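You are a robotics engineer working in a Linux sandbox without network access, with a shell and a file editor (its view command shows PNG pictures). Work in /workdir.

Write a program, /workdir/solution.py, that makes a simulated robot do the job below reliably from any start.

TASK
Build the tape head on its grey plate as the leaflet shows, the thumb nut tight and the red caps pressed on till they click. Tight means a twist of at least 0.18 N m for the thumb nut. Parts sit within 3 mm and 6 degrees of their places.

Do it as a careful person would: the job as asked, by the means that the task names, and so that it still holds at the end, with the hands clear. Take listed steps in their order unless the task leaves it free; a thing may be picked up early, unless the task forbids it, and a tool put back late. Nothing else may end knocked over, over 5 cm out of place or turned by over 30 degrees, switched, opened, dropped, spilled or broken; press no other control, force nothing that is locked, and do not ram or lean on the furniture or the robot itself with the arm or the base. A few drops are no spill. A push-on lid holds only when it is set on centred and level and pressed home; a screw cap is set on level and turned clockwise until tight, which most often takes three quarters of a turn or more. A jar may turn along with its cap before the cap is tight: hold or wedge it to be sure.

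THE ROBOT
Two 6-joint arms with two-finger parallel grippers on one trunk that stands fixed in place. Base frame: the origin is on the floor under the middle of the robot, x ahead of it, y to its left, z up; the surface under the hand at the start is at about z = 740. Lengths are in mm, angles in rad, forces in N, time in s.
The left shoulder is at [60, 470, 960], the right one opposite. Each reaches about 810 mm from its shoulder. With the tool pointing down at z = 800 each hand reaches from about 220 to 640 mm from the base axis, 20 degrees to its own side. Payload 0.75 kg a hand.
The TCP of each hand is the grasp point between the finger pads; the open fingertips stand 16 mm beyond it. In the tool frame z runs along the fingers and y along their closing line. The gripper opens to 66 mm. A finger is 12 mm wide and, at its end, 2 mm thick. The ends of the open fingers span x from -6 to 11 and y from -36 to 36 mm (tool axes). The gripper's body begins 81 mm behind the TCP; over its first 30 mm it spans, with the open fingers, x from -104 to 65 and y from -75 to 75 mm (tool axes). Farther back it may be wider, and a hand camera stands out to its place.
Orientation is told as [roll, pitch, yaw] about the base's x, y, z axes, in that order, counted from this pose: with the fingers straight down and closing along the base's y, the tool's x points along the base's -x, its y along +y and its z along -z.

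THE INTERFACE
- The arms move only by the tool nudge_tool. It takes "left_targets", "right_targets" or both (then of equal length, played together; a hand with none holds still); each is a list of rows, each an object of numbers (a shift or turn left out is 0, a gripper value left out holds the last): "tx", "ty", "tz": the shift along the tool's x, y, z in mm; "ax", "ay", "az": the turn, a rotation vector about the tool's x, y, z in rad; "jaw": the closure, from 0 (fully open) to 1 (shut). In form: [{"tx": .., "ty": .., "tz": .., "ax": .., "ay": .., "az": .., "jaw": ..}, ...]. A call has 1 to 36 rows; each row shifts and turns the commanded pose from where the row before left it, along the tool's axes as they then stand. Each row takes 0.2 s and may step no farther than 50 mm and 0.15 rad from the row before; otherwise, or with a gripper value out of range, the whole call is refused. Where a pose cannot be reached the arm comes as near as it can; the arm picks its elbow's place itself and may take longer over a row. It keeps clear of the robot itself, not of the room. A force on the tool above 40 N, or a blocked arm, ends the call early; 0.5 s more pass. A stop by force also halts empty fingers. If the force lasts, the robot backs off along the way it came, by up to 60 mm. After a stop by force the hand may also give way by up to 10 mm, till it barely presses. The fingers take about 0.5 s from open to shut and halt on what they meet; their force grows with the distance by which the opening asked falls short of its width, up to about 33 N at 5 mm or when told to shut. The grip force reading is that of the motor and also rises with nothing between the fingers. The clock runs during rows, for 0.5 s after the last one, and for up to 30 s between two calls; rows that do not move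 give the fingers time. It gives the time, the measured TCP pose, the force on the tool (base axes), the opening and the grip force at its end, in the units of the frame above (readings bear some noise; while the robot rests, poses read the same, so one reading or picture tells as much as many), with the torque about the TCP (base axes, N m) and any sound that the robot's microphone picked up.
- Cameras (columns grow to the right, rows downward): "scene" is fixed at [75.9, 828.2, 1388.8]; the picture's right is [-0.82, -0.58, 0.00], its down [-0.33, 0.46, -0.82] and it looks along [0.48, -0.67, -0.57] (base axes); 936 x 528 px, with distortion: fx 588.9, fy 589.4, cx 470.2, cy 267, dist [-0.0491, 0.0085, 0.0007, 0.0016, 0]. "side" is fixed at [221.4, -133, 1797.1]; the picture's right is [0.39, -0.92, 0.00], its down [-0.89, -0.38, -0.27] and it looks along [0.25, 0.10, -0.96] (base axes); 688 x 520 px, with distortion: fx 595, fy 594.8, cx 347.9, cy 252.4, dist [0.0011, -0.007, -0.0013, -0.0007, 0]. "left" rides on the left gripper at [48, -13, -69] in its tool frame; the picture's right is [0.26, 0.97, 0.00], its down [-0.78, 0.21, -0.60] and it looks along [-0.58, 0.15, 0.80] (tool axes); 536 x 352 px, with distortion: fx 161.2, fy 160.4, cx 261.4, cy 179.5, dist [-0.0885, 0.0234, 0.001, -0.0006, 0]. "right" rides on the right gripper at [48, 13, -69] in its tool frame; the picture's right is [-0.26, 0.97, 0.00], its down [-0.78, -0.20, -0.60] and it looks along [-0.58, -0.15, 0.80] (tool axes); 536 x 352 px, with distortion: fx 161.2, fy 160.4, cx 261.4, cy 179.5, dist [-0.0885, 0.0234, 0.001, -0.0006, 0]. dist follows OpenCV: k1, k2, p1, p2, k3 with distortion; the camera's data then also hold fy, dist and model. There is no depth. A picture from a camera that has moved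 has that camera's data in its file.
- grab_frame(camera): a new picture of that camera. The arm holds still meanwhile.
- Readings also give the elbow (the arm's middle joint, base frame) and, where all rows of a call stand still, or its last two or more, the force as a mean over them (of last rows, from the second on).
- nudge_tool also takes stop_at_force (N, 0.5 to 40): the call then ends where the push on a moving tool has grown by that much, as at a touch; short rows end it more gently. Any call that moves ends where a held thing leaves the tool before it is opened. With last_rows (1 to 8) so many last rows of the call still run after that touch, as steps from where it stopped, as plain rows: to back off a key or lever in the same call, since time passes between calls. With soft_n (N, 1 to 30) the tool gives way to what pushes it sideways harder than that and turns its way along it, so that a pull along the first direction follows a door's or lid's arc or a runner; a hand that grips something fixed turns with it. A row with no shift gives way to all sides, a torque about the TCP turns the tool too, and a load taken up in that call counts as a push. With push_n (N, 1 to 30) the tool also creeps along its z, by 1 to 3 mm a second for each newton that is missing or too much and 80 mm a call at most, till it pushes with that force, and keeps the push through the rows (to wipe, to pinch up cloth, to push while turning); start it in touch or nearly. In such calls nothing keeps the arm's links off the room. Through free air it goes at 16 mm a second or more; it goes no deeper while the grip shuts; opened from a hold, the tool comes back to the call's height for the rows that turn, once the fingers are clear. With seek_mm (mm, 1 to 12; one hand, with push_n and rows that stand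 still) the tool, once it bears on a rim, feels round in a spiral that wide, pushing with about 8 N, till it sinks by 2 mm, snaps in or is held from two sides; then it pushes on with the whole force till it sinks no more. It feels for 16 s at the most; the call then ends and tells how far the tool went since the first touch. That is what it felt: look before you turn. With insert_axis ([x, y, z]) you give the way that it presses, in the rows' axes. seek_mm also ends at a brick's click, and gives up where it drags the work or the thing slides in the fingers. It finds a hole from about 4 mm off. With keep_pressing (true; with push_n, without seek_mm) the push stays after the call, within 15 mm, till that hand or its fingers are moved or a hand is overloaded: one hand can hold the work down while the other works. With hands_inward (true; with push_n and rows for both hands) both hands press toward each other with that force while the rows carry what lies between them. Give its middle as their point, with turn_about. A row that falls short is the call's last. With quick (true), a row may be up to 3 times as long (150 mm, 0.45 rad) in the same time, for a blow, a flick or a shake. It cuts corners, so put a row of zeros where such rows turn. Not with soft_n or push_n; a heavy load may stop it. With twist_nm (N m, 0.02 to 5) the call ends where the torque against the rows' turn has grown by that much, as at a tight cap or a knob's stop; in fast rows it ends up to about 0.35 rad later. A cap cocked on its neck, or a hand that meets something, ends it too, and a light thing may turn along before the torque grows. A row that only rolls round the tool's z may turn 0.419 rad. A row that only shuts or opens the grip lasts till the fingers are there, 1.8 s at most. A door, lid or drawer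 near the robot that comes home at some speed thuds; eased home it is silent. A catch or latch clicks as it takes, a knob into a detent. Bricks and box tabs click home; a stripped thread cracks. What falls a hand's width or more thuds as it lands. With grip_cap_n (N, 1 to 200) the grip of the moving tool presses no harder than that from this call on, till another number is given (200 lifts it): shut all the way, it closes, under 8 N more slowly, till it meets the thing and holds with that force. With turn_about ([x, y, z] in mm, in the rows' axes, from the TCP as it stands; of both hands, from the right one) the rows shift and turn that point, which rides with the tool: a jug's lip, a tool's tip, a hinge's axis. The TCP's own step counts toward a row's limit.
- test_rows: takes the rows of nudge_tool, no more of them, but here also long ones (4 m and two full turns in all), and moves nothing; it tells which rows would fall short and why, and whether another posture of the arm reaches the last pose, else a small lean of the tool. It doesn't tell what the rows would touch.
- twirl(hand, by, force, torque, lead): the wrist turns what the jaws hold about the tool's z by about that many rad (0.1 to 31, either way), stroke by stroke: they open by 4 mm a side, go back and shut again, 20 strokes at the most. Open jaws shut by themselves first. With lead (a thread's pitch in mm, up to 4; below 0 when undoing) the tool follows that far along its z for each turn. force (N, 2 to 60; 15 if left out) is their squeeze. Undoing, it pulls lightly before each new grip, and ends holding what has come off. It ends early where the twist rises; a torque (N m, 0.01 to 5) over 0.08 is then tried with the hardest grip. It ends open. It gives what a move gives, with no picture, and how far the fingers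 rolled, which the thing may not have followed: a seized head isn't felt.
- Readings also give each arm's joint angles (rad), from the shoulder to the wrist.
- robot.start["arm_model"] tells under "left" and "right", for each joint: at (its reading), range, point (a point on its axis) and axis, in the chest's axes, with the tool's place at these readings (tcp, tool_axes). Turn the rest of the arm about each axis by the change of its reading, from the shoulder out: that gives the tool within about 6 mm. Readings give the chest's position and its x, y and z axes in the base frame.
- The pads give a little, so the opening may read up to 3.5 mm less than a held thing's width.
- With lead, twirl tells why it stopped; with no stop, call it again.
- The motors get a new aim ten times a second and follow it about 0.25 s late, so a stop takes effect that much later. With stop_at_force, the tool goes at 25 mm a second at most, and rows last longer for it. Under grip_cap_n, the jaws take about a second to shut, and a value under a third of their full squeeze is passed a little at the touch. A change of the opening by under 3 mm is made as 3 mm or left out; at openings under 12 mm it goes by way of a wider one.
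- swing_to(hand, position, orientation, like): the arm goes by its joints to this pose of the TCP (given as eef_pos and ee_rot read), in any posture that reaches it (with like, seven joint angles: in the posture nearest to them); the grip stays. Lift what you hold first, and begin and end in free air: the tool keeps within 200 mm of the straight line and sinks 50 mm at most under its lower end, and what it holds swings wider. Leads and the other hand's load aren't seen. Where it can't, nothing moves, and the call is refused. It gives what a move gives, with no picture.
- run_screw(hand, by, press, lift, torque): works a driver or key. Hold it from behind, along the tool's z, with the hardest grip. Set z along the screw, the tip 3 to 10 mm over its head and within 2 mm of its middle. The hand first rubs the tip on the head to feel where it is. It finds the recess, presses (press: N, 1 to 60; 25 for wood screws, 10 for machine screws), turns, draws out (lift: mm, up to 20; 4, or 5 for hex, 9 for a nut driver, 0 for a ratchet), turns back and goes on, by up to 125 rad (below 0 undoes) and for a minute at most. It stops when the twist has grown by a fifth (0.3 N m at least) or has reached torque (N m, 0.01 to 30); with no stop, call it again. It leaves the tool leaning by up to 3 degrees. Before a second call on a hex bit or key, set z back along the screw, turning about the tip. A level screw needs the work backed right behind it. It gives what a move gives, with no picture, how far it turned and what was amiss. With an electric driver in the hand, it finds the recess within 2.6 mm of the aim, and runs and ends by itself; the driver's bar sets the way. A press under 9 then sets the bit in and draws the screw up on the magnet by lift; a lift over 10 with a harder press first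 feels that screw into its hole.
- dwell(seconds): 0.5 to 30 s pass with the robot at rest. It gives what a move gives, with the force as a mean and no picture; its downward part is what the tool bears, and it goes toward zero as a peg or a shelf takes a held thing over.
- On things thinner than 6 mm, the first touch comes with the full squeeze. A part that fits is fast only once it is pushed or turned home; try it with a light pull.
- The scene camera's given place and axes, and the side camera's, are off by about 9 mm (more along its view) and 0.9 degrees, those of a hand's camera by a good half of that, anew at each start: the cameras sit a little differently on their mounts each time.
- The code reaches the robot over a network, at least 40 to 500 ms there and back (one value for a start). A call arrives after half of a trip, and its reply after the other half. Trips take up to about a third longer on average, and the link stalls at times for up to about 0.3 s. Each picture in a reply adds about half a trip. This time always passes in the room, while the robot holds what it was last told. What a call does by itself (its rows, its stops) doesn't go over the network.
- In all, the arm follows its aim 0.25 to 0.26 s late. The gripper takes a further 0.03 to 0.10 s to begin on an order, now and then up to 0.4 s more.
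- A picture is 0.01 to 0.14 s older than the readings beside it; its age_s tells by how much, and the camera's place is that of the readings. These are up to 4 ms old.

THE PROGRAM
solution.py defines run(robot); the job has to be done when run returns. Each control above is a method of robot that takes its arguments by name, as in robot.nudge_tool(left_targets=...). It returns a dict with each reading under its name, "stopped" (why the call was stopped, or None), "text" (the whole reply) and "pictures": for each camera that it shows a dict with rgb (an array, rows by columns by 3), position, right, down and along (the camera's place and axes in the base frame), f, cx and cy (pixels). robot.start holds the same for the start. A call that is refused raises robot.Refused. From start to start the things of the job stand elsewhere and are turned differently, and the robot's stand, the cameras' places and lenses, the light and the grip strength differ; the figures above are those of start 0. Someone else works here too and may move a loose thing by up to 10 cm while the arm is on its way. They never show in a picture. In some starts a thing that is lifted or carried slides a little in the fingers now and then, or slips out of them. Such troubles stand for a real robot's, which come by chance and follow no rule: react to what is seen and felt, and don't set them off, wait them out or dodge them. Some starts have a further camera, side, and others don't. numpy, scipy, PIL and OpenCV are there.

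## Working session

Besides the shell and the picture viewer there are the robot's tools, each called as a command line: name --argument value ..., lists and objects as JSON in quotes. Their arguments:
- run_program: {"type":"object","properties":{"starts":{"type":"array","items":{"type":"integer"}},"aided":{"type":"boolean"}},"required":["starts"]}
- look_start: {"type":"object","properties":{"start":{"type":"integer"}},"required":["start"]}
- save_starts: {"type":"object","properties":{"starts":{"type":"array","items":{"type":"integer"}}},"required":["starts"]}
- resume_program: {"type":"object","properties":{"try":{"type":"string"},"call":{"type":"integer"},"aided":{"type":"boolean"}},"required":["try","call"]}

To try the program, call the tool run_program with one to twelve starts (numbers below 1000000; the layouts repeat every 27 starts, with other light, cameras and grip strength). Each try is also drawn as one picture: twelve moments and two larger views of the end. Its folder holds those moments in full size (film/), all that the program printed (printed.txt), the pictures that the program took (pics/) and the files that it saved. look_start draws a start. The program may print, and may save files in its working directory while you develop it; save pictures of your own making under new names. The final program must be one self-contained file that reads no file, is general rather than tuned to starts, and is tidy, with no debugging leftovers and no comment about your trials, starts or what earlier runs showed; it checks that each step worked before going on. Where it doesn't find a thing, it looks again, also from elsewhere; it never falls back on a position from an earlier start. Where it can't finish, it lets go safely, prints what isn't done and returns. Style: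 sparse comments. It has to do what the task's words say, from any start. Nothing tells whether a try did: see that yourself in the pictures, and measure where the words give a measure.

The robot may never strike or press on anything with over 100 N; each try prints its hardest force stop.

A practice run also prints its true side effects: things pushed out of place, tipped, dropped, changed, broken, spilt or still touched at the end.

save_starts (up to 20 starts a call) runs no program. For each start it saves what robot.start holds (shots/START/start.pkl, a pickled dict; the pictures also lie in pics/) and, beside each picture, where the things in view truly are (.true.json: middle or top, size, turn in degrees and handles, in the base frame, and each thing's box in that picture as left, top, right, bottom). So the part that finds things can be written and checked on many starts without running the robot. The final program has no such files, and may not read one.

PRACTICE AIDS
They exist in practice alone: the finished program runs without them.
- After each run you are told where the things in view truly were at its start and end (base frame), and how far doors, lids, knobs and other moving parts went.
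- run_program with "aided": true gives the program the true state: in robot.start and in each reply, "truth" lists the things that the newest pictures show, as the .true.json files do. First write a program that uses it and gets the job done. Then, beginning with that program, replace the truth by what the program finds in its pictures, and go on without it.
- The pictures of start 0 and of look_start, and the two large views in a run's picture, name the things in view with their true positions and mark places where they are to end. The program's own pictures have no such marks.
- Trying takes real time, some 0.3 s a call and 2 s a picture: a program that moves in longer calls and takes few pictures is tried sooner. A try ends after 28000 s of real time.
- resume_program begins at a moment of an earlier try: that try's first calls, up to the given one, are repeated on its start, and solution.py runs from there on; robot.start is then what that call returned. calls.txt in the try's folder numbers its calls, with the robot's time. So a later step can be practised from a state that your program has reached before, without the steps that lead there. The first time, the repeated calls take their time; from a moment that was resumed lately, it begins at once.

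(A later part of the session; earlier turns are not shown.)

```bash
cd /workdir && sed -n 925,1245p solution.py
```

```text
# ---------------------------------------------------------------- finding things

def grid(xs, ys, step):
    x, y = np.meshgrid(np.arange(*xs, step), np.arange(*ys, step), indexing='ij')
    return np.stack([x, y, 0 * x], -1).astype(float)


class Finder:
    """Looks for things in one view by sliding their outlines over the bench."""

    def __init__(self, world, arm, view, fallen=False):
        self.world, self.arm, self.view, self.fallen = world, arm, view, fallen

    @property
    def back(self):
        return inv(self.arm.camera_at(self.world.state))

    def tint(self, name, points, back):
        seen = carry(back, points)
        pixels = self.view.pixels(seen)
        shown = self.view.shows(pixels) & (seen[..., Z] > 20)
        u, v = np.moveaxis(np.rint(pixels * shown[..., None]).astype(int), -1, 0)
        return self.view.tints[name][v, u] * shown

    def in_sight(self, points, body=None):
        seen = carry(self.back, points)
        keep = np.nonzero(self.view.shows(self.view.pixels(seen)) & (seen[:, Z] > 20))[0]
        for pose, solids, margin in self.world.blinds(self.arm, self.world.state, body):
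            back = inv(pose)
            for solid in solids:
                keep = keep[~solid.hides(carry(back, seen[keep]), back[:3, 3], margin)]
        return np.isin(np.arange(len(points)), keep)

    def probes(self, kind, pose, apart, back):
        """Points just inside and just outside a thing's outline."""
        track, eye = Track(self.view, Body(kind, None, fallen=self.fallen), None), inv(back)[:3, 3]
        track.select(back @ pose, [], framed=False)
        points = carry(pose, track.points)
        rim = np.nonzero(track.rim & (points[:, Z] < 70))[0]
        rim = rim[::1 + len(rim) // 48]
        across = np.cross(track.tangents[rim] @ pose[:3, :3].T, points[rim] - eye)
        across *= np.sign(np.sum(across * (track.outward[rim] @ pose[:3, :3].T), 1))[:, None]
        across *= apart / (norm(across)[:, None] + 1e-9)
        return points[rim] - across, points[rim] + across

    def scan(self, kind, rests, spots, apart):
        """The best poses, with their scores, for a thing that rests in one of the ways at one of the spots."""
        back, found = self.back, []
        for rest in rests:
            marks = spots + carry(rest, kind.mark)
            likely = np.nonzero(self.tint(kind.tint, marks, back) > 0.4)
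            places = spots[likely][self.in_sight(marks[likely])]
            cells = np.floor(places[:, :2] / (60 + kind.radius)) @ (1, 1000)
            for cell in np.unique(cells):
                group = places[cells == cell]
                inner, outer = self.probes(kind, shift(*group.mean(0)) @ rest, apart, back)
                if len(inner) < 6:
                    continue
                inner, outer = (group[:, None] - group.mean(0) + points for points in (inner, outer))
                edge = self.tint(kind.tint, inner, back) * (1 - self.tint(kind.tint, outer, back))
                scores = edge.mean(1)
                scores *= np.minimum(1, 3 * self.tint('bench', outer, back).mean(1) + (group[:, Z] > 0))
                leading = np.nonzero(scores > 0.8 * max(0.3, scores.max()))[0]
                found += [(scores[k], shift(*group[k]) @ rest) for k in leading]
        best = []
        for score, pose in sorted(found, key=lambda pair: -pair[0]):
            if len(best) < 4 and all(norm(pose[:3, 3] - other[:3, 3]) > kind.radius for _, other in best):
                best.append((score, pose))
        return best

    def confirm(self, kind, poses, sigmas, least, widest):
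        """Fits the edges from each of the poses, and takes the thing into the world if they match."""
        world, best = self.world, None
        body = world.add(kind, poses[0], sigmas)
        body.fallen = self.fallen
        for pose in poses:
            world.put(body, pose, sigmas)
            state, cover, tracks = world.fit(self.view, self.arm, [body], widest=widest)
            track = tracks.get(body)
            if track and track.match > least and track.size > 8 and (not best or track.merit > best[0]):
                best = track.merit, track.verdict(), pose, state, cover
        if not best:
            return world.remove(body)
        _, body.belief, pose, state, cover = best
        world.put(body, pose, sigmas)
        world.accept(state, cover)
        return body

    def front_edge(self):
        """Where the green of the bench begins, ahead of the robot."""
        y = self.arm.pose[Y, 3]
        spots = grid((150, 700), (y - 150, y + 150), 3)
        green = self.tint('bench', spots, self.back) > 0.6
        starts = spots[green.argmax(0), 0, X][green.sum(0) > 15]
        return np.median(starts) if len(starts) > 30 else None

    def plate(self, front):
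        spots = grid((front + 100, front + 300), (-300, 500), 10)
        for _, pose in self.scan(PLATE, [turn(Z, k * np.pi / 24) for k in range(-12, 12)], spots, 9)[:1]:
            return self.confirm(PLATE, [pose, pose @ turn(Z, np.pi)], (30, 30, 0.02, 0.05, 0.05, 100), 0.55, 14)

    def leaflet(self, plate):
        x, y = self.world.pose(plate)[:2, 3]
        spots = grid((x + 72, x + 160), (y - 75, y + 75), 5)
        for _, pose in self.scan(LEAFLET, [turn(Z, k * 0.03) for k in range(-10, 11)], spots, 6)[:1]:
            return self.confirm(LEAFLET, [pose], (10, 5, 1, 3, 10, 40), 0.35, 6)

    def align(self, leaflet):
        """Slides the leaflet along its foot to where paper, and no bench, is seen."""
        pose, along, offsets = self.world.pose(leaflet), np.arange(-330, 330, 3), np.arange(-90, 91, 3)
        foot = carry(pose, np.outer(along, (0, 1, 0)) + (7, 0, 4))
        paper = self.tint('pale', foot, self.back) - self.tint('bench', foot, self.back)
        paper = paper * self.in_sight(foot, leaflet)
        scores = np.sign(210 - np.abs(along - offsets[:, None])) @ paper - np.abs(offsets) / 4
        if abs(offsets[scores.argmax()]) > 5:
            self.world.put(leaflet, pose @ shift(y=offsets[scores.argmax()]), (4, 5, 1, 3, 10, 20))

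    def has_hole(self, kind, pose):
        """Whether the top is darker in its middle than around it."""
        top = np.vstack([circle(6) * 1.5, circle(12) * (kind.radius + kind.solids[0].bore) / 2]) + (0, 0, kind.height)
        light = self.view.sample(self.view.rgb, self.view.pixels(carry(self.back @ pose, top))[None])[0, :, :2].sum(1)
        return light[:6].min() < 0.8 * np.percentile(light[6:], 20)

    def on_pin(self, kind, seat, rises):
        """Adds a part that is at its seat, or higher up on its pin."""
        spots = seat[:3, 3] + np.outer(rises, (0, 0, 1))
        for _, pose in self.scan(kind, [shift(*-seat[:3, 3]) @ seat], spots, 2.8)[:1]:
            return self.confirm(kind, [pose], (0.5, 0.5, 2, 10, 10, 0.05), 0.55, 5)

    def landing(self, spots, reach):
        """The spots within reach of the camera, each raised onto the highest broad surface there."""
        spots = spots[norm(spots - inv(self.back)[:3, 3]) < reach]
        for body in self.world.bodies:
            if body.kind in (PLATE, HUB, ROLL, DISC):
                pose, slab = self.world.pose(body), body.kind.solids[0]
                level = spots * (1, 1, 0) + (0, 0, pose[Z, 3] + slab.skin[:, Z].max())
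                onto = (slab.gap(carry(inv(pose), level)) < 1) & (level[:, Z] > spots[:, Z])
                spots[onto] = level[onto]
        return spots

    def tumbled(self, kind, spots):
        """Adds a part that has fallen. It may stand on something, lean, lie or be upside down."""
        world, sigmas = self.world, (2, 2, 2, 120, 120, 0.05)
        spots = self.landing(spots, min(500, 22 * kind.radius + 60))
        tilts = np.arange(4 if kind.radius > 20 else 13 if kind is NUT else 7) * np.pi / 12
        rests = [kind.resting(tilt, heading) for tilt in tilts
                 for heading in np.linspace(0, 2 * np.pi, 1 + int(20 * np.sin(tilt)), endpoint=False)]
        found = [pair for rest in rests for pair in self.scan(kind, [rest], spots, 2.8)[:2]]
        poses = [pose for score, pose in sorted(found, key=lambda pair: -pair[0])[:50]
                 if score > 0.4 and self.in_sight(carry(pose, kind.skin)).mean() > 0.5]
        part = self.confirm(kind, poses, sigmas, 0.5, 5) if poses else None
        if part and kind is NUT:
            pose = world.pose(part)
            world.remove(part)
            part = self.confirm(kind, [pose, pose @ shift(z=22.4) @ turn(X, np.pi)], sigmas, 0.5, 4)
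        if part and not astray(world.pose(part)):
            world.put(part, shift(*world.pose(part)[:2, 3]), 3 * STANDING)
            part.fallen = False
        return part

    def parts(self, kinds, spots):
        """Adds the loose parts that stand at any of the spots. Tall ones go first, as they hide the others."""
        distance = norm(spots - inv(self.back)[:3, 3])
        for kind in sorted(kinds, key=lambda kind: -kind.height):
            rests = [turn(Z, k * np.pi / 10) for k in range(10 if kind is WIPER else 1)]
            sigmas = 20, 20, 0.02, 0.05, 0.05, 200 if kind is WIPER else 0.05
            for score, pose in self.scan(kind, rests, spots[distance < min(600, 38 * kind.radius)], 2.8):
                if score > 0.5 and self.in_sight(carry(pose, kind.mark[None])).all() and self.world.is_free(kind, pose):
                    part = self.confirm(kind, [pose], sigmas, 0.55, 5)
                    if part and kind in (NUT, SLEEVE) and not self.has_hole(kind, self.world.pose(part)):
                        self.world.remove(part)


# ---------------------------------------------------------------- getting about and looking

class Retry(Exception):
    """A step went wrong in a way that a new attempt may mend."""


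class Lost(Exception):
    """The job cannot go on."""


# From the plate's middle: the arm's side, the tool's place, its heading and its lean.
LOOKOUTS = ((1, (-100, 140, 180), 0, 0), (1, (-90, 290, 170), 0, 0), (1, (50, 345, 130), 0, 0.35),
            (-1, (-80, -160, 200), 0.3, 0), (-1, (-90, -340, 150), 0.2, 0), (-1, (40, -345, 130), 0.2, 0.35),
            (1, (-110, 0, 150), -0.2, 0))
WIDE_MARGIN, CLOSE_MARGIN = 9.0, 4.5


class Station:
    """The two arms and what they know of the bench."""

    def __init__(self, robot):
        self.robot, self.world, self.sounds = robot, World(), []
        self.arms = [Arm(robot, self.world, name, self.sounds) for name in ('left', 'right')]
        self.mishaps, self.fallen, self.margin = (Retry, Stopped, robot.Refused), set(), WIDE_MARGIN
        self.plate = self.leaflet = self.front = self.area = None
        self.active = self.grasp = self.finder = self.lost_at = None

    def loose(self, kind=None):
        return [body for body in self.world.bodies
                if body.kind in PARTS and not body.parent and kind in (None, body.kind)]

    def missing(self):
        return [kind for kind, count in PARTS.items() if sum(body.kind is kind for body in self.world.bodies) < count]

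    def clicked(self):
        """A pop after the click means that the fit has come apart again."""
        heard = ' '.join(self.sounds)
        return max(heard.rfind('snap'), heard.rfind('click')) > heard.rfind('pop')

    def home(self, arm):
        return stance((270, 400 * arm.side, 230), 0, 0)

    def use(self, arm):
        """Only one arm is over the work at a time."""
        if self.active not in (None, arm):
            self.travel(self.active, self.home(self.active))
            if arm:
                arm.take(self.active.reply)
        self.active = arm

    def travel(self, arm, goal):
        """Relative moves add up their errors, so an empty hand starts each journey with an absolute one."""
        arm.adrift = arm.adrift or not arm.held
        load = (arm.held.kind, inv(arm.pose) @ self.world.pose(arm.held)) if arm.held else None
        route = Room(self.world, arm, arm.opening, self.margin, load).route(arm.q, arm.joints_for(arm.reachable(goal)))
        if route is None:
            raise Retry('there is no clear way')
        arm.follow(route)

    def forget(self, part, fell=False):
        self.lost_at = self.world.pose(part)[:2, 3]
        self.world.remove(part)
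        if fell:
            self.fallen.add(part.kind)

    def look(self, arm, survey=False):
        """Brings the world up to date with a new picture, and returns how each body matches it."""
        world, view = self.world, arm.view()
        if arm.held:
            self.watch(arm, view, arm.held, self.grasp.slack(4, 0.1, 4, 3, 100), 4)
        if not survey:
            self.watch(arm, view, self.plate, (6, 6, 0, 0, 0, 40), 50)
        tracks = world.learn(view, arm, world.bodies)
        for part, track in tracks.items():
            part.belief = min(part.belief + track.verdict(), 2)
            if part in self.loose() and (part.belief < 0 or track.vacant > 0.7 and track.size > 10):
                self.forget(part)
        self.finder = Finder(world, arm, view)
        if survey:
            self.finder.align(self.leaflet)
        for kind in self.missing():
            if kind in self.fallen:
                self.find_fallen(kind)
        self.finder.parts(PARTS if survey else self.missing(), self.area)
        return tracks

    def find_fallen(self, kind):
        if kind is not WIPER:
            Finder(self.world, self.finder.arm, self.finder.view, fallen=True).tumbled(kind, self.area)

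    def watch(self, arm, view, body, slack, gain):
        """A body has slid if many more edge points fit, on it and its riders, when it is given slack."""
        world, cover = self.world, self.world.cover.copy()
        cover[body.slots, body.slots] += np.square(slack)
        bodies = [other for other in world.bodies if body in (other, other.parent)]
        fixed, free = (sum(track.good.sum() for track in world.fit(view, arm, bodies, option)[2].values())
                       for option in (None, cover))
        if free > 1.25 * fixed + gain:
            world.loosen(body.slots, slack)

    def find_plate(self):
        """Finds the bench's front edge, the plate, and the leaflet that stands against the wall."""
        world, (left, right) = self.world, self.arms
        for arm in self.arms:
            world.learn(View(self.robot.start['pictures'][arm.name]), arm, [arm.jaws])
        right.swing(right.joints_for(self.home(right)))
        left.swing(left.joints_for(stance((280, 130, 220), 0, 0)))
        self.active = left
        for ahead, y in itertools.product((110, 70), (130, 0, 260)):
            self.front = self.front or Finder(world, left, left.view()).front_edge()
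            self.travel(left, stance((self.front + ahead if self.front else 280, y, 220), 0, 0))
            finder = Finder(world, left, left.view())
            world.learn(finder.view, left, world.bodies)
            self.plate = self.plate or self.front and finder.plate(self.front)
            self.leaflet = self.plate and finder.leaflet(self.plate)
            if self.leaflet:
                x, y = (world.pose(self.leaflet) @ shift(155))[:2, 3]
                world.add(WALL, shift(x, y), (12, 1, 0.5, 0.05, 0.05, 15))
                self.front = finder.front_edge() or self.front
                y = world.pose(self.plate)[Y, 3]
                self.area = grid((self.front, x), (y - 490, y + 490), 3).reshape(-1, 3)
                return finder.parts(PARTS, self.area)
        raise Lost('the plate and its leaflet were not found')

    def search(self, wanted, least=0, near=None):
        """Goes round the lookouts, and then round them a little aside, till nothing is wanted."""
        middle, lookouts = self.world.pose(self.plate)[:3, 3], LOOKOUTS
        if near is not None:
            lookouts = sorted(LOOKOUTS, key=lambda lookout: norm((middle + lookout[1])[:2] + (50, 0) - near))
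        rounds = itertools.product(((0, 0, 0), (45, 60, -20), (-30, -70, -30)), lookouts)
        for count, (aside, (side, place, heading, lean)) in enumerate(rounds):
            if count >= least and not wanted():
                return
            if count == len(LOOKOUTS) and not least:
                self.fallen.update(self.missing())
            arm = self.arms[side < 0]
            self.use(arm)
            if arm.opening < 60:
                arm.grip(WIDE_OPEN)
            try:
                self.travel(arm, stance(middle + place + np.multiply(aside, (1, side, 1)), heading, lean))
            except self.mishaps:
                continue
            self.look(arm, survey=True)


# ---------------------------------------------------------------- the job
```

```bash
cd /workdir && sed -n 1245,1622p solution.py
```

```text
NO_PLAN = np.inf, None, None, None, None


class Job(Station):
    def __init__(self, robot):
        super().__init__(robot)
        self.sites, self.tried = leaflet_steps(), []

    def place_of(self, site, height=None):
        pose = self.world.pose(self.plate) @ shift(*site.at, site.seat if height is None else height)
        return pose @ turn(Z, np.pi / 2) if site.kind is WIPER else pose

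    def tool_for(self, arm, place, heading):
        """The tool's pose that brings the held part to place."""
        return place @ turn(Z, heading - self.grasp.across * np.pi / 2) @ inv(self.world.pose(arm.held)) @ arm.pose

    def find_fallen(self, kind):
        """A part may also have come to rest on the pin that it was meant for."""
        site, part = next(site for site in self.sites if not site.done), None
        if site.kind is kind and not site.part:
            part = self.finder.on_pin(kind, self.place_of(site), np.arange(0, site.entry - site.seat + 2, 2))
        if not part:
            super().find_fallen(kind)
        elif self.world.pose(part)[Z, 3] < (site.stop if kind in (NUT, CAP) else site.seat) + 2.5:
            self.world.put(part, self.world.pose(part), (0.3, 0.3, 1, 3, 3, 0.05), self.plate)
            site.part = part

    # ---- planning

    def rate(self, options, place, rises, ignore):
        rooms = {}
        for grasp in options:
            key = grasp.arm, grasp.opening
            rooms[key] = rooms.get(key) or Room(self.world, *key, self.margin, ignore=ignore)
            cost, heading = grasp.best_heading(rooms[key], place, rises)
            if heading is not None:
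                yield grasp, (cost + 0.3 * self.tried.count((grasp.arm, grasp.lean)), heading)

    def free_spots(self, part, arms, count):
        """Places on the bench with room for a part, as near to the arms as may be."""
        plate, radius = self.world.pose(self.plate)[:2, 3], part.kind.radius
        cloud = Room(self.world, self.arms[0], WIDE_OPEN, self.margin, ignore=[part]).cloud
        cloud, edge = cloud[cloud[:, Z] < 60, :2], self.front + min(radius + 14, 32)
        spots = grid((edge, plate[X] + 60), (-240, 400), 10).reshape(-1, 3)[:, :2]
        room = np.array([norm(cloud - spot).min() for spot in spots]) - radius
        reach = np.max([norm(spots - arm.shoulder[:2, 3]) - 30 * (arm.side < 0) for arm in arms], 0)
        tight = np.maximum(0, 35 - room) + np.maximum(0, self.front + radius + 35 - spots[:, X])
        cost = np.maximum(reach, 520) + 2 * tight
        chosen = []
        for k in np.argsort(cost + 0.2 * norm(spots - self.world.pose(part)[:2, 3])):
            fits = room[k] > 6 and reach[k] < 760
            if fits and len(chosen) < count and all(norm(spots[k] - other) > 30 for other in chosen):
                chosen.append(spots[k])
        turns = np.arange(4 if part.kind is WIPER else 1) * np.pi / 4
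        return [shift(*spot) @ turn(Z, facing) for spot in chosen for facing in turns]

    def plan_rest(self, part, picks):
        """A plan that leaves a part on the bench: upright, else so that it falls upright, else on its side."""
        spots = self.free_spots(part, {grasp.arm for grasp in picks} or self.arms, 8)
        for tilt in 0, 0.4, 0.8, 1.75:
            places = [spot @ part.kind.resting(tilt, k * np.pi / 4) for spot in spots for k in range(8 if tilt else 1)]
            plans = [(picks[grasp][0] + cost, grasp, picks[grasp][1], place, heading)
                     for place in places for grasp, (cost, heading) in self.rate(picks, place, (0, 45), [part])]
            if plans:
                return min(plans, key=lambda plan: plan[0])
        return NO_PLAN

    def plan(self, part, site):
        """Cost, grasp and heading to pick a part up, and where to bring it: to its site or to a spot on the way."""
        kind, here = part.kind, self.world.pose(part)
        lift = site.entry - site.seat
        options = grasps(self.arms, kind, astray(here))
        picks = dict(self.rate(options, here, (0, 45), [part]))
        if astray(here):
            return self.plan_rest(part, picks)
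        fitting = [grasp for grasp in options if grasp.may_fit]
        ends = dict(self.rate(fitting, self.place_of(site), (10 * (kind is ROLL), lift / 2 + 5, lift + 20),
                              [part] + [s.part for s in self.sites if kind is ROLL]))
        plans = [(picks[grasp][0] + ends[grasp][0], grasp, picks[grasp][1], None, ends[grasp][1])
                 for grasp in picks if grasp in ends]
        if min([plan[0] for plan in plans], default=np.inf) > 3:
            for place in self.free_spots(part, {grasp.arm for grasp in (*picks, *ends)} or self.arms, 8):
                there = dict(self.rate({*picks, *ends}, place, (0, 45), [part]))
                onward = min([there[grasp][0] + ends[grasp][0] for grasp in ends if grasp in there], default=np.inf)
                plans += [(cost + there[grasp][0] + onward + 1.5, grasp, heading, place, there[grasp][1])
                          for grasp, (cost, heading) in picks.items() if grasp in there and np.isfinite(onward)]
        return min(plans, key=lambda plan: plan[0], default=NO_PLAN)

    # ---- handling

    def pick(self, part, grasp, heading, lift):
        arm, world = grasp.arm, self.world
        self.tried.append((arm, grasp.lean))
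        self.use(arm)

        def goal(rise):
            return shift(z=rise) @ grasp.at(world.pose(part), heading)

        def sight(doubt, least):
            world.loosen(part.slots, (doubt, doubt, 0, 0, 0, 20 * doubt * (part.kind is WIPER)))
            track = self.look(arm).get(part)
            if part in world.bodies and track and track.match < least:
                self.forget(part)
            if part not in world.bodies:
                raise Retry('it is not where it was')

        self.travel(arm, goal(45))
        arm.grip(grasp.opening)
        sight(3, 0.3)
        for rise in (20, 8):
            arm.slide(goal(rise))
        sight(0.3, 0.3)
        arm.slide(goal(3))
        arm.settle(goal(0), 0.7)
        arm.grip(0)
        if not -5 < arm.opening - grasp.width < 2.5:
            arm.grip(grasp.opening)
            self.forget(part)
            raise Retry('the fingers did not close on it')
        hold = inv(arm.pose) @ world.pose(part)
        hold = hold @ turn(Z, heading_of(inv(hold)))
        hold[Y, 3] = inv(grasp.tool)[Y, 3]
        world.put(part, arm.pose @ hold @ turn(Z, -grasp.across * np.pi / 2), grasp.slack(1.5, 0.2, 0.5, 4, 15), arm)
        arm.held, self.grasp = part, grasp
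        arm.slide(shift(z=lift) @ arm.pose, step=6)
        track = self.look(arm).get(part)
        if part.kind is NUT and track and track.match < 0.5:
            self.fallen.add(NUT)
            raise Retry('it is held askew')

    def holds(self, arm):
        return arm.held is not None and arm.opening > self.grasp.width - 7

    def release(self, arm, pose, sigmas, parent, rise):
        part, arm.held = arm.held, None
        self.world.put(part, pose, sigmas, parent)
        arm.grip(self.grasp.opening)
        arm.slide(shift(z=rise) @ arm.pose, step=8)
        return self.look(arm).get(part)

    def set_down(self, arm, place, heading):
        world, part = self.world, arm.held
        self.travel(arm, shift(z=20) @ self.tool_for(arm, place, heading))
        self.look(arm)
        for rise in (8, 3, 0, -1):
            arm.slide(shift(z=rise) @ self.tool_for(arm, place, heading), learn=rise > 0)
        self.release(arm, shift(*world.pose(part)[:2, 3]) @ turn(Z, heading_of(world.pose(part))),
                     (2, 2, 0.02, 0.05, 0.05, 30 if part.kind is WIPER else 0.05), None, 45)

    def insert(self, arm, site, heading):
        world, kind, part = self.world, site.kind, arm.held

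        def over(height, turned=0.0):
            return self.tool_for(arm, self.place_of(site, height), heading - turned)

        self.travel(arm, over(site.entry + 20))
        self.look(arm)
        for _ in range(4):
            for rise in (12, 7, 4):
                arm.slide(over(site.entry + rise), step=3)
            self.look(arm)
            arm.settle(over(site.entry + 2))
            foot = self.lower(arm, site, over)
            world.loosen(self.plate.slots, (0.4, 0.4, 0, 0, 0, 3))
            if foot < site.caught:
                break
        else:
            raise Retry('it does not go on')
        if kind is CAP:
            self.press(arm)
        elif kind is NUT:
            first_turn = [arm.reachable(over(foot, turned)) for turned in np.arange(9) / 8]
            arm.follow([arm.joints_for(tool) for tool in first_turn], push=4, learn=False)
        elif foot > site.stop + 4:
            arm.follow([arm.q], learn=False)
        site.part = part
        track = self.release(arm, self.place_of(site, foot if kind is NUT else None), (0.2, 0.2, 1.5, 3, 3, 0.05),
                             self.plate, site.entry + 20 - foot)
        unseen = track and track.size > 10 and track.match < 0.3
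        if unseen or world.pose(part)[Z, 3] > site.seat + 3 + 7 * (kind is NUT):
            site.part = None
            self.forget(part, fell=True)
            raise Retry('it is not seen in its place')

    def lower(self, arm, site, over):
        """Feeds the held part down its pin, circling a little where it catches. Tells how low its foot got."""
        def foot():
            return self.world.pose(arm.held)[Z, 3]

        def lags(height):
            return foot() > max(height, site.stop) + (2.8 if foot() > site.caught else 4.5)

        heights = site.entry - np.array([1, 4, 8, 13, 19, 25, 32, 39, 46, 53, 60, 67, 74])
        for height in [*heights[heights > site.stop + 2], site.stop, site.stop - 1.5]:
            arm.slide(over(height), step=3, learn=False)
            if lags(height):
                level = foot() - 1.5
                around = [shift(*1.5 * point) @ over(level) for point in [*circle(8), np.zeros(3)]]
                arm.follow([arm.joints_for(tool) for tool in around], learn=False)
                level = max(height, min(level - 4.5, foot() - 3))
                arm.slide(over(level), step=3, learn=False)
                if lags(level):
                    break
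        return foot()

    def press(self, arm):
        """Pushes down harder and harder till a click is heard, and ends with a light push."""
        for push in (6, 11, 16, 21, 26):
            if self.clicked() or arm.force[Z] > 28:
                break
            arm.follow([arm.joints_for(shift(z=-1) @ arm.pose)], push=push, learn=False)
        arm.follow([arm.q], push=7, learn=False)

    def reach_for(self, part, rises=(5, 25)):
        """Brings the handiest arm over a part, and returns that arm."""
        half = np.array([0, 0, part.kind.height / 2])
        place = shift(*carry(self.world.pose(part), half) - half)
        options = [grasp for grasp in grasps(self.arms, part.kind) if grasp.may_fit or not part.parent]
        options = dict(self.rate(options, place, rises, [part]))
        if not options:
            raise Retry('it is out of reach')
        grasp = min(options, key=lambda option: options[option][0])
        self.use(grasp.arm)
        self.travel(grasp.arm, shift(z=rises[-1]) @ grasp.at(place, options[grasp][1]))
        return grasp.arm

    def examine(self, part):
        """How a part has fallen shows only from close by, so it is found anew from there."""
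        arm = self.reach_for(part, (50,))
        arm.grip(WIDE_OPEN)
        self.forget(part)
        self.look(arm)

    def press_on(self, site):
        """Presses a cap that has not clicked yet with the tips of the shut fingers."""
        arm = self.reach_for(site.part)
        self.look(arm)
        arm.grip(0)
        for rise in (8, 4, 2, 0):
            top = carry(self.world.pose(site.part), np.array([0, 0, CAP.height + rise]))
            arm.slide(shift(*top - carry(arm.pose, FINGERTIP)) @ arm.pose, step=3, learn=rise > 2)
        self.press(arm)
        arm.slide(shift(z=25) @ arm.pose, step=8)
        arm.grip(40)
        if not self.clicked():
            raise Retry('it does not click')

    def screw_down(self, site):
        """Runs the nut down in strokes till it resists, then makes sure of the twist."""
        arm, nut, idle = self.reach_for(site.part), site.part, [0.07]
        for _ in range(14):
            self.regrip(arm, nut, -2.3)
            try:
                arm.roll(4.6, 0.2, twist_nm=0.18)
                if arm.twist() < 0.2:
                    idle.append(arm.twist())
                    continue
            except Stopped:
                self.world.loosen(self.plate.slots, (1, 1, 0, 0, 0, 8))
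            self.regrip(arm, nut, min(arm.q[5], 0.8))
            twist = self.tighten(arm, np.clip(np.median(idle), 0.04, 0.1))
            site.fast = twist > NUT_TWIST + 0.03 and self.world.pose(nut)[Z, 3] < site.seat + 2
            if site.fast:
                break
        arm.grip(WIDE_OPEN)
        arm.slide(shift(z=30) @ arm.pose, step=8)
        if not site.fast:
            raise Retry('it does not get tight')

    def regrip(self, arm, nut, twist):
        arm.grip(WIDE_OPEN)
        arm.roll(twist - arm.q[5])
        self.world.loosen(nut.slots, (0, 0, 1, 0, 0, 0))
        self.look(arm)
        goal = stance(self.world.pose(nut)[:3, 3] + (0, 0, 15), heading_of(arm.pose), 0)
        arm.slide(goal)
        arm.settle(goal, 0.6)
        arm.grip(0)

    def tighten(self, arm, friction):
        """Turns in small steps, and returns the highest mean twist of three steps in a row."""
        twists, best, arm.adrift = [], 0, True
        for count in range(14):
            arm.roll(0.06)
            twists.append(arm.twist() - friction)
            best = max(best, sum(twists[-3:]) / 3)
            if arm.opening < NUT.width - 4 or count > 2 and best > NUT_TWIST + 0.09 or count > 5 and best < 0.07:
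                break
        return best

    def fetch(self, site):
        """Brings a part to its site, or a stage nearer to it."""
        self.search(lambda: not site.part and not self.loose(site.kind), near=self.lost_at)
        if not site.part and not self.loose(site.kind):
            raise Lost(f'no {site.kind.name} is to be seen')
        for part in self.loose(site.kind):
            if site.kind in self.fallen and part in self.world.bodies:
                self.examine(part)
        if site.part:
            return
        plans = [(*self.plan(part, site), part) for part in self.loose(site.kind)]
        if not any(np.isfinite(plan[0]) for plan in plans):
            self.margin = CLOSE_MARGIN
            for *_, part in plans:
                self.search(lambda: False, least=2, near=self.world.pose(part)[:2, 3])
            raise Retry('there is none within reach')
        best = min(plans, key=lambda plan: plan[0] - 4 * min(plan[-1].belief, 1))
        _, grasp, heading, spot, last_heading, part = best
        to_pin_top = (self.place_of(site, site.entry) - self.world.pose(part))[:3, 3]
        self.pick(part, grasp, heading, 20 + max(0, to_pin_top[Z]) * (norm(to_pin_top[:2]) < 15))
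        if spot is None:
            self.insert(grasp.arm, site, last_heading)
        else:
            self.set_down(grasp.arm, spot, last_heading)

    def recover(self):
        """Frees the hand after a mishap. What it still holds is set down on the bench."""
        arm = self.active
        if arm.held and not self.holds(arm):
            self.forget(arm.held, fell=True)
            arm.held = None
        if arm.shut and not arm.held:
            arm.grip(max(30, arm.opening + 16))
        self.world.loosen(self.plate.slots, (2, 2, 0, 0, 0, 12))
        if arm.pose[Z, 3] < 130:
            arm.slide(shift(z=min(80, 150 - arm.pose[Z, 3])) @ arm.pose, step=8)
        self.look(arm)
        if arm.held:
            *_, place, heading = self.plan_rest(arm.held, {self.grasp: (0, None)})
            if place is None:
                raise Retry('there is no room to set it down')
            self.set_down(arm, place, heading)

    def fill(self, site):
        trouble, self.tried, self.margin = None, [], WIDE_MARGIN
        self.sounds.clear()
        for _ in range(18):
            try:
                if trouble:
                    self.recover()
                trouble = None
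                if not site.done:
                    step = self.fetch if not site.part else self.screw_down if site.kind is NUT else self.press_on
                    step(site)
            except self.mishaps as error:
                print(f'Mishap with the {site.kind.name}: {error}')
                trouble = error
            if site.kind is CAP:
                site.fast = self.clicked()
            if site.done and not trouble:
                return
        raise Lost(f'{site.kind.name}: {trouble}')

    def leave(self):
        """Lets go, takes the hands clear and tells what is not done."""
        for _ in range(3):
            try:
                if self.leaflet:
                    self.recover()
                self.use(None)
                break
            except self.mishaps as trouble:
                print('Could not clear the hand:', trouble)
        undone = [site.kind.name for site in self.sites if not site.done]
        print('Not done: ' + ', '.join(undone) if undone else 'The tape head is built.')


def run(robot):
    job = Job(robot)
    try:
        job.find_plate()
        job.search(job.missing, least=len(LOOKOUTS))
        for site in job.sites:
            job.fill(site)
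    except (Lost, *job.mishaps) as trouble:
        print('Stopped:', trouble)
    job.leave()
```

```bash
cd /workdir && ls -d */ | head -30; cat dev/sum.sh; ls -d tries/039* runs/039* 2>/dev/null | head -20; for f in $(find . -path '*039*' -name printed.txt | sort); do echo "== $f"; cat $f | cut -c1-200; done
```

```text
__pycache__/
dev/
pics/
runs/
shots/
src/
start0/
v/
#!/bin/sh
# sum.sh RUNPREFIX: troubles per start
cd /workdir; for d in runs/$1_start*; do echo "$d snaps $(grep -c 'heard: snap' $d/debug.txt) blocked $(grep -c BLOCKED $d/debug.txt) early $(grep -c EARLY $d/debug.txt) restarts $(grep -c restart $d/debug.txt) | $(grep -E 'TROUBLE|TUMBLED|heard: [^s]' $d/debug.txt | cut -c1-70 | tr '\n' ';' | cut -c1-400)"; done
runs/039_start400
runs/039_start401
runs/039_start402
runs/039_start403
runs/039_start404
runs/039_start405
runs/039_start406
runs/039_start407
runs/039_start408
runs/039_start409
runs/039_start410
runs/039_start411
== ./runs/039_start400/printed.txt
Mishap with the clamp disc: stopped in row 7 (right hand): the held thing left the tool; the commanded pose is now the measured one
Mishap with the red cap: it is not where it was
The tape head is built.
== ./runs/039_start401/printed.txt
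The tape head is built.
== ./runs/039_start402/printed.txt
Mishap with the spacer sleeve: it is not where it was
The tape head is built.
== ./runs/039_start403/printed.txt
The tape head is built.
== ./runs/039_start404/printed.txt
The tape head is built.
== ./runs/039_start405/printed.txt
Mishap with the guide roller: there is none within reach
The tape head is built.
== ./runs/039_start406/printed.txt
The tape head is built.
== ./runs/039_start407/printed.txt
Mishap with the thumb nut: it is not where it was
The tape head is built.
== ./runs/039_start408/printed.txt
The tape head is built.
== ./runs/039_start409/printed.txt
Mishap with the red cap: it does not go on
The tape head is built.
== ./runs/039_start410/printed.txt
The tape head is built.
== ./runs/039_start411/printed.txt
Mishap with the brake ring: it is not where it was
The tape head is built.
```

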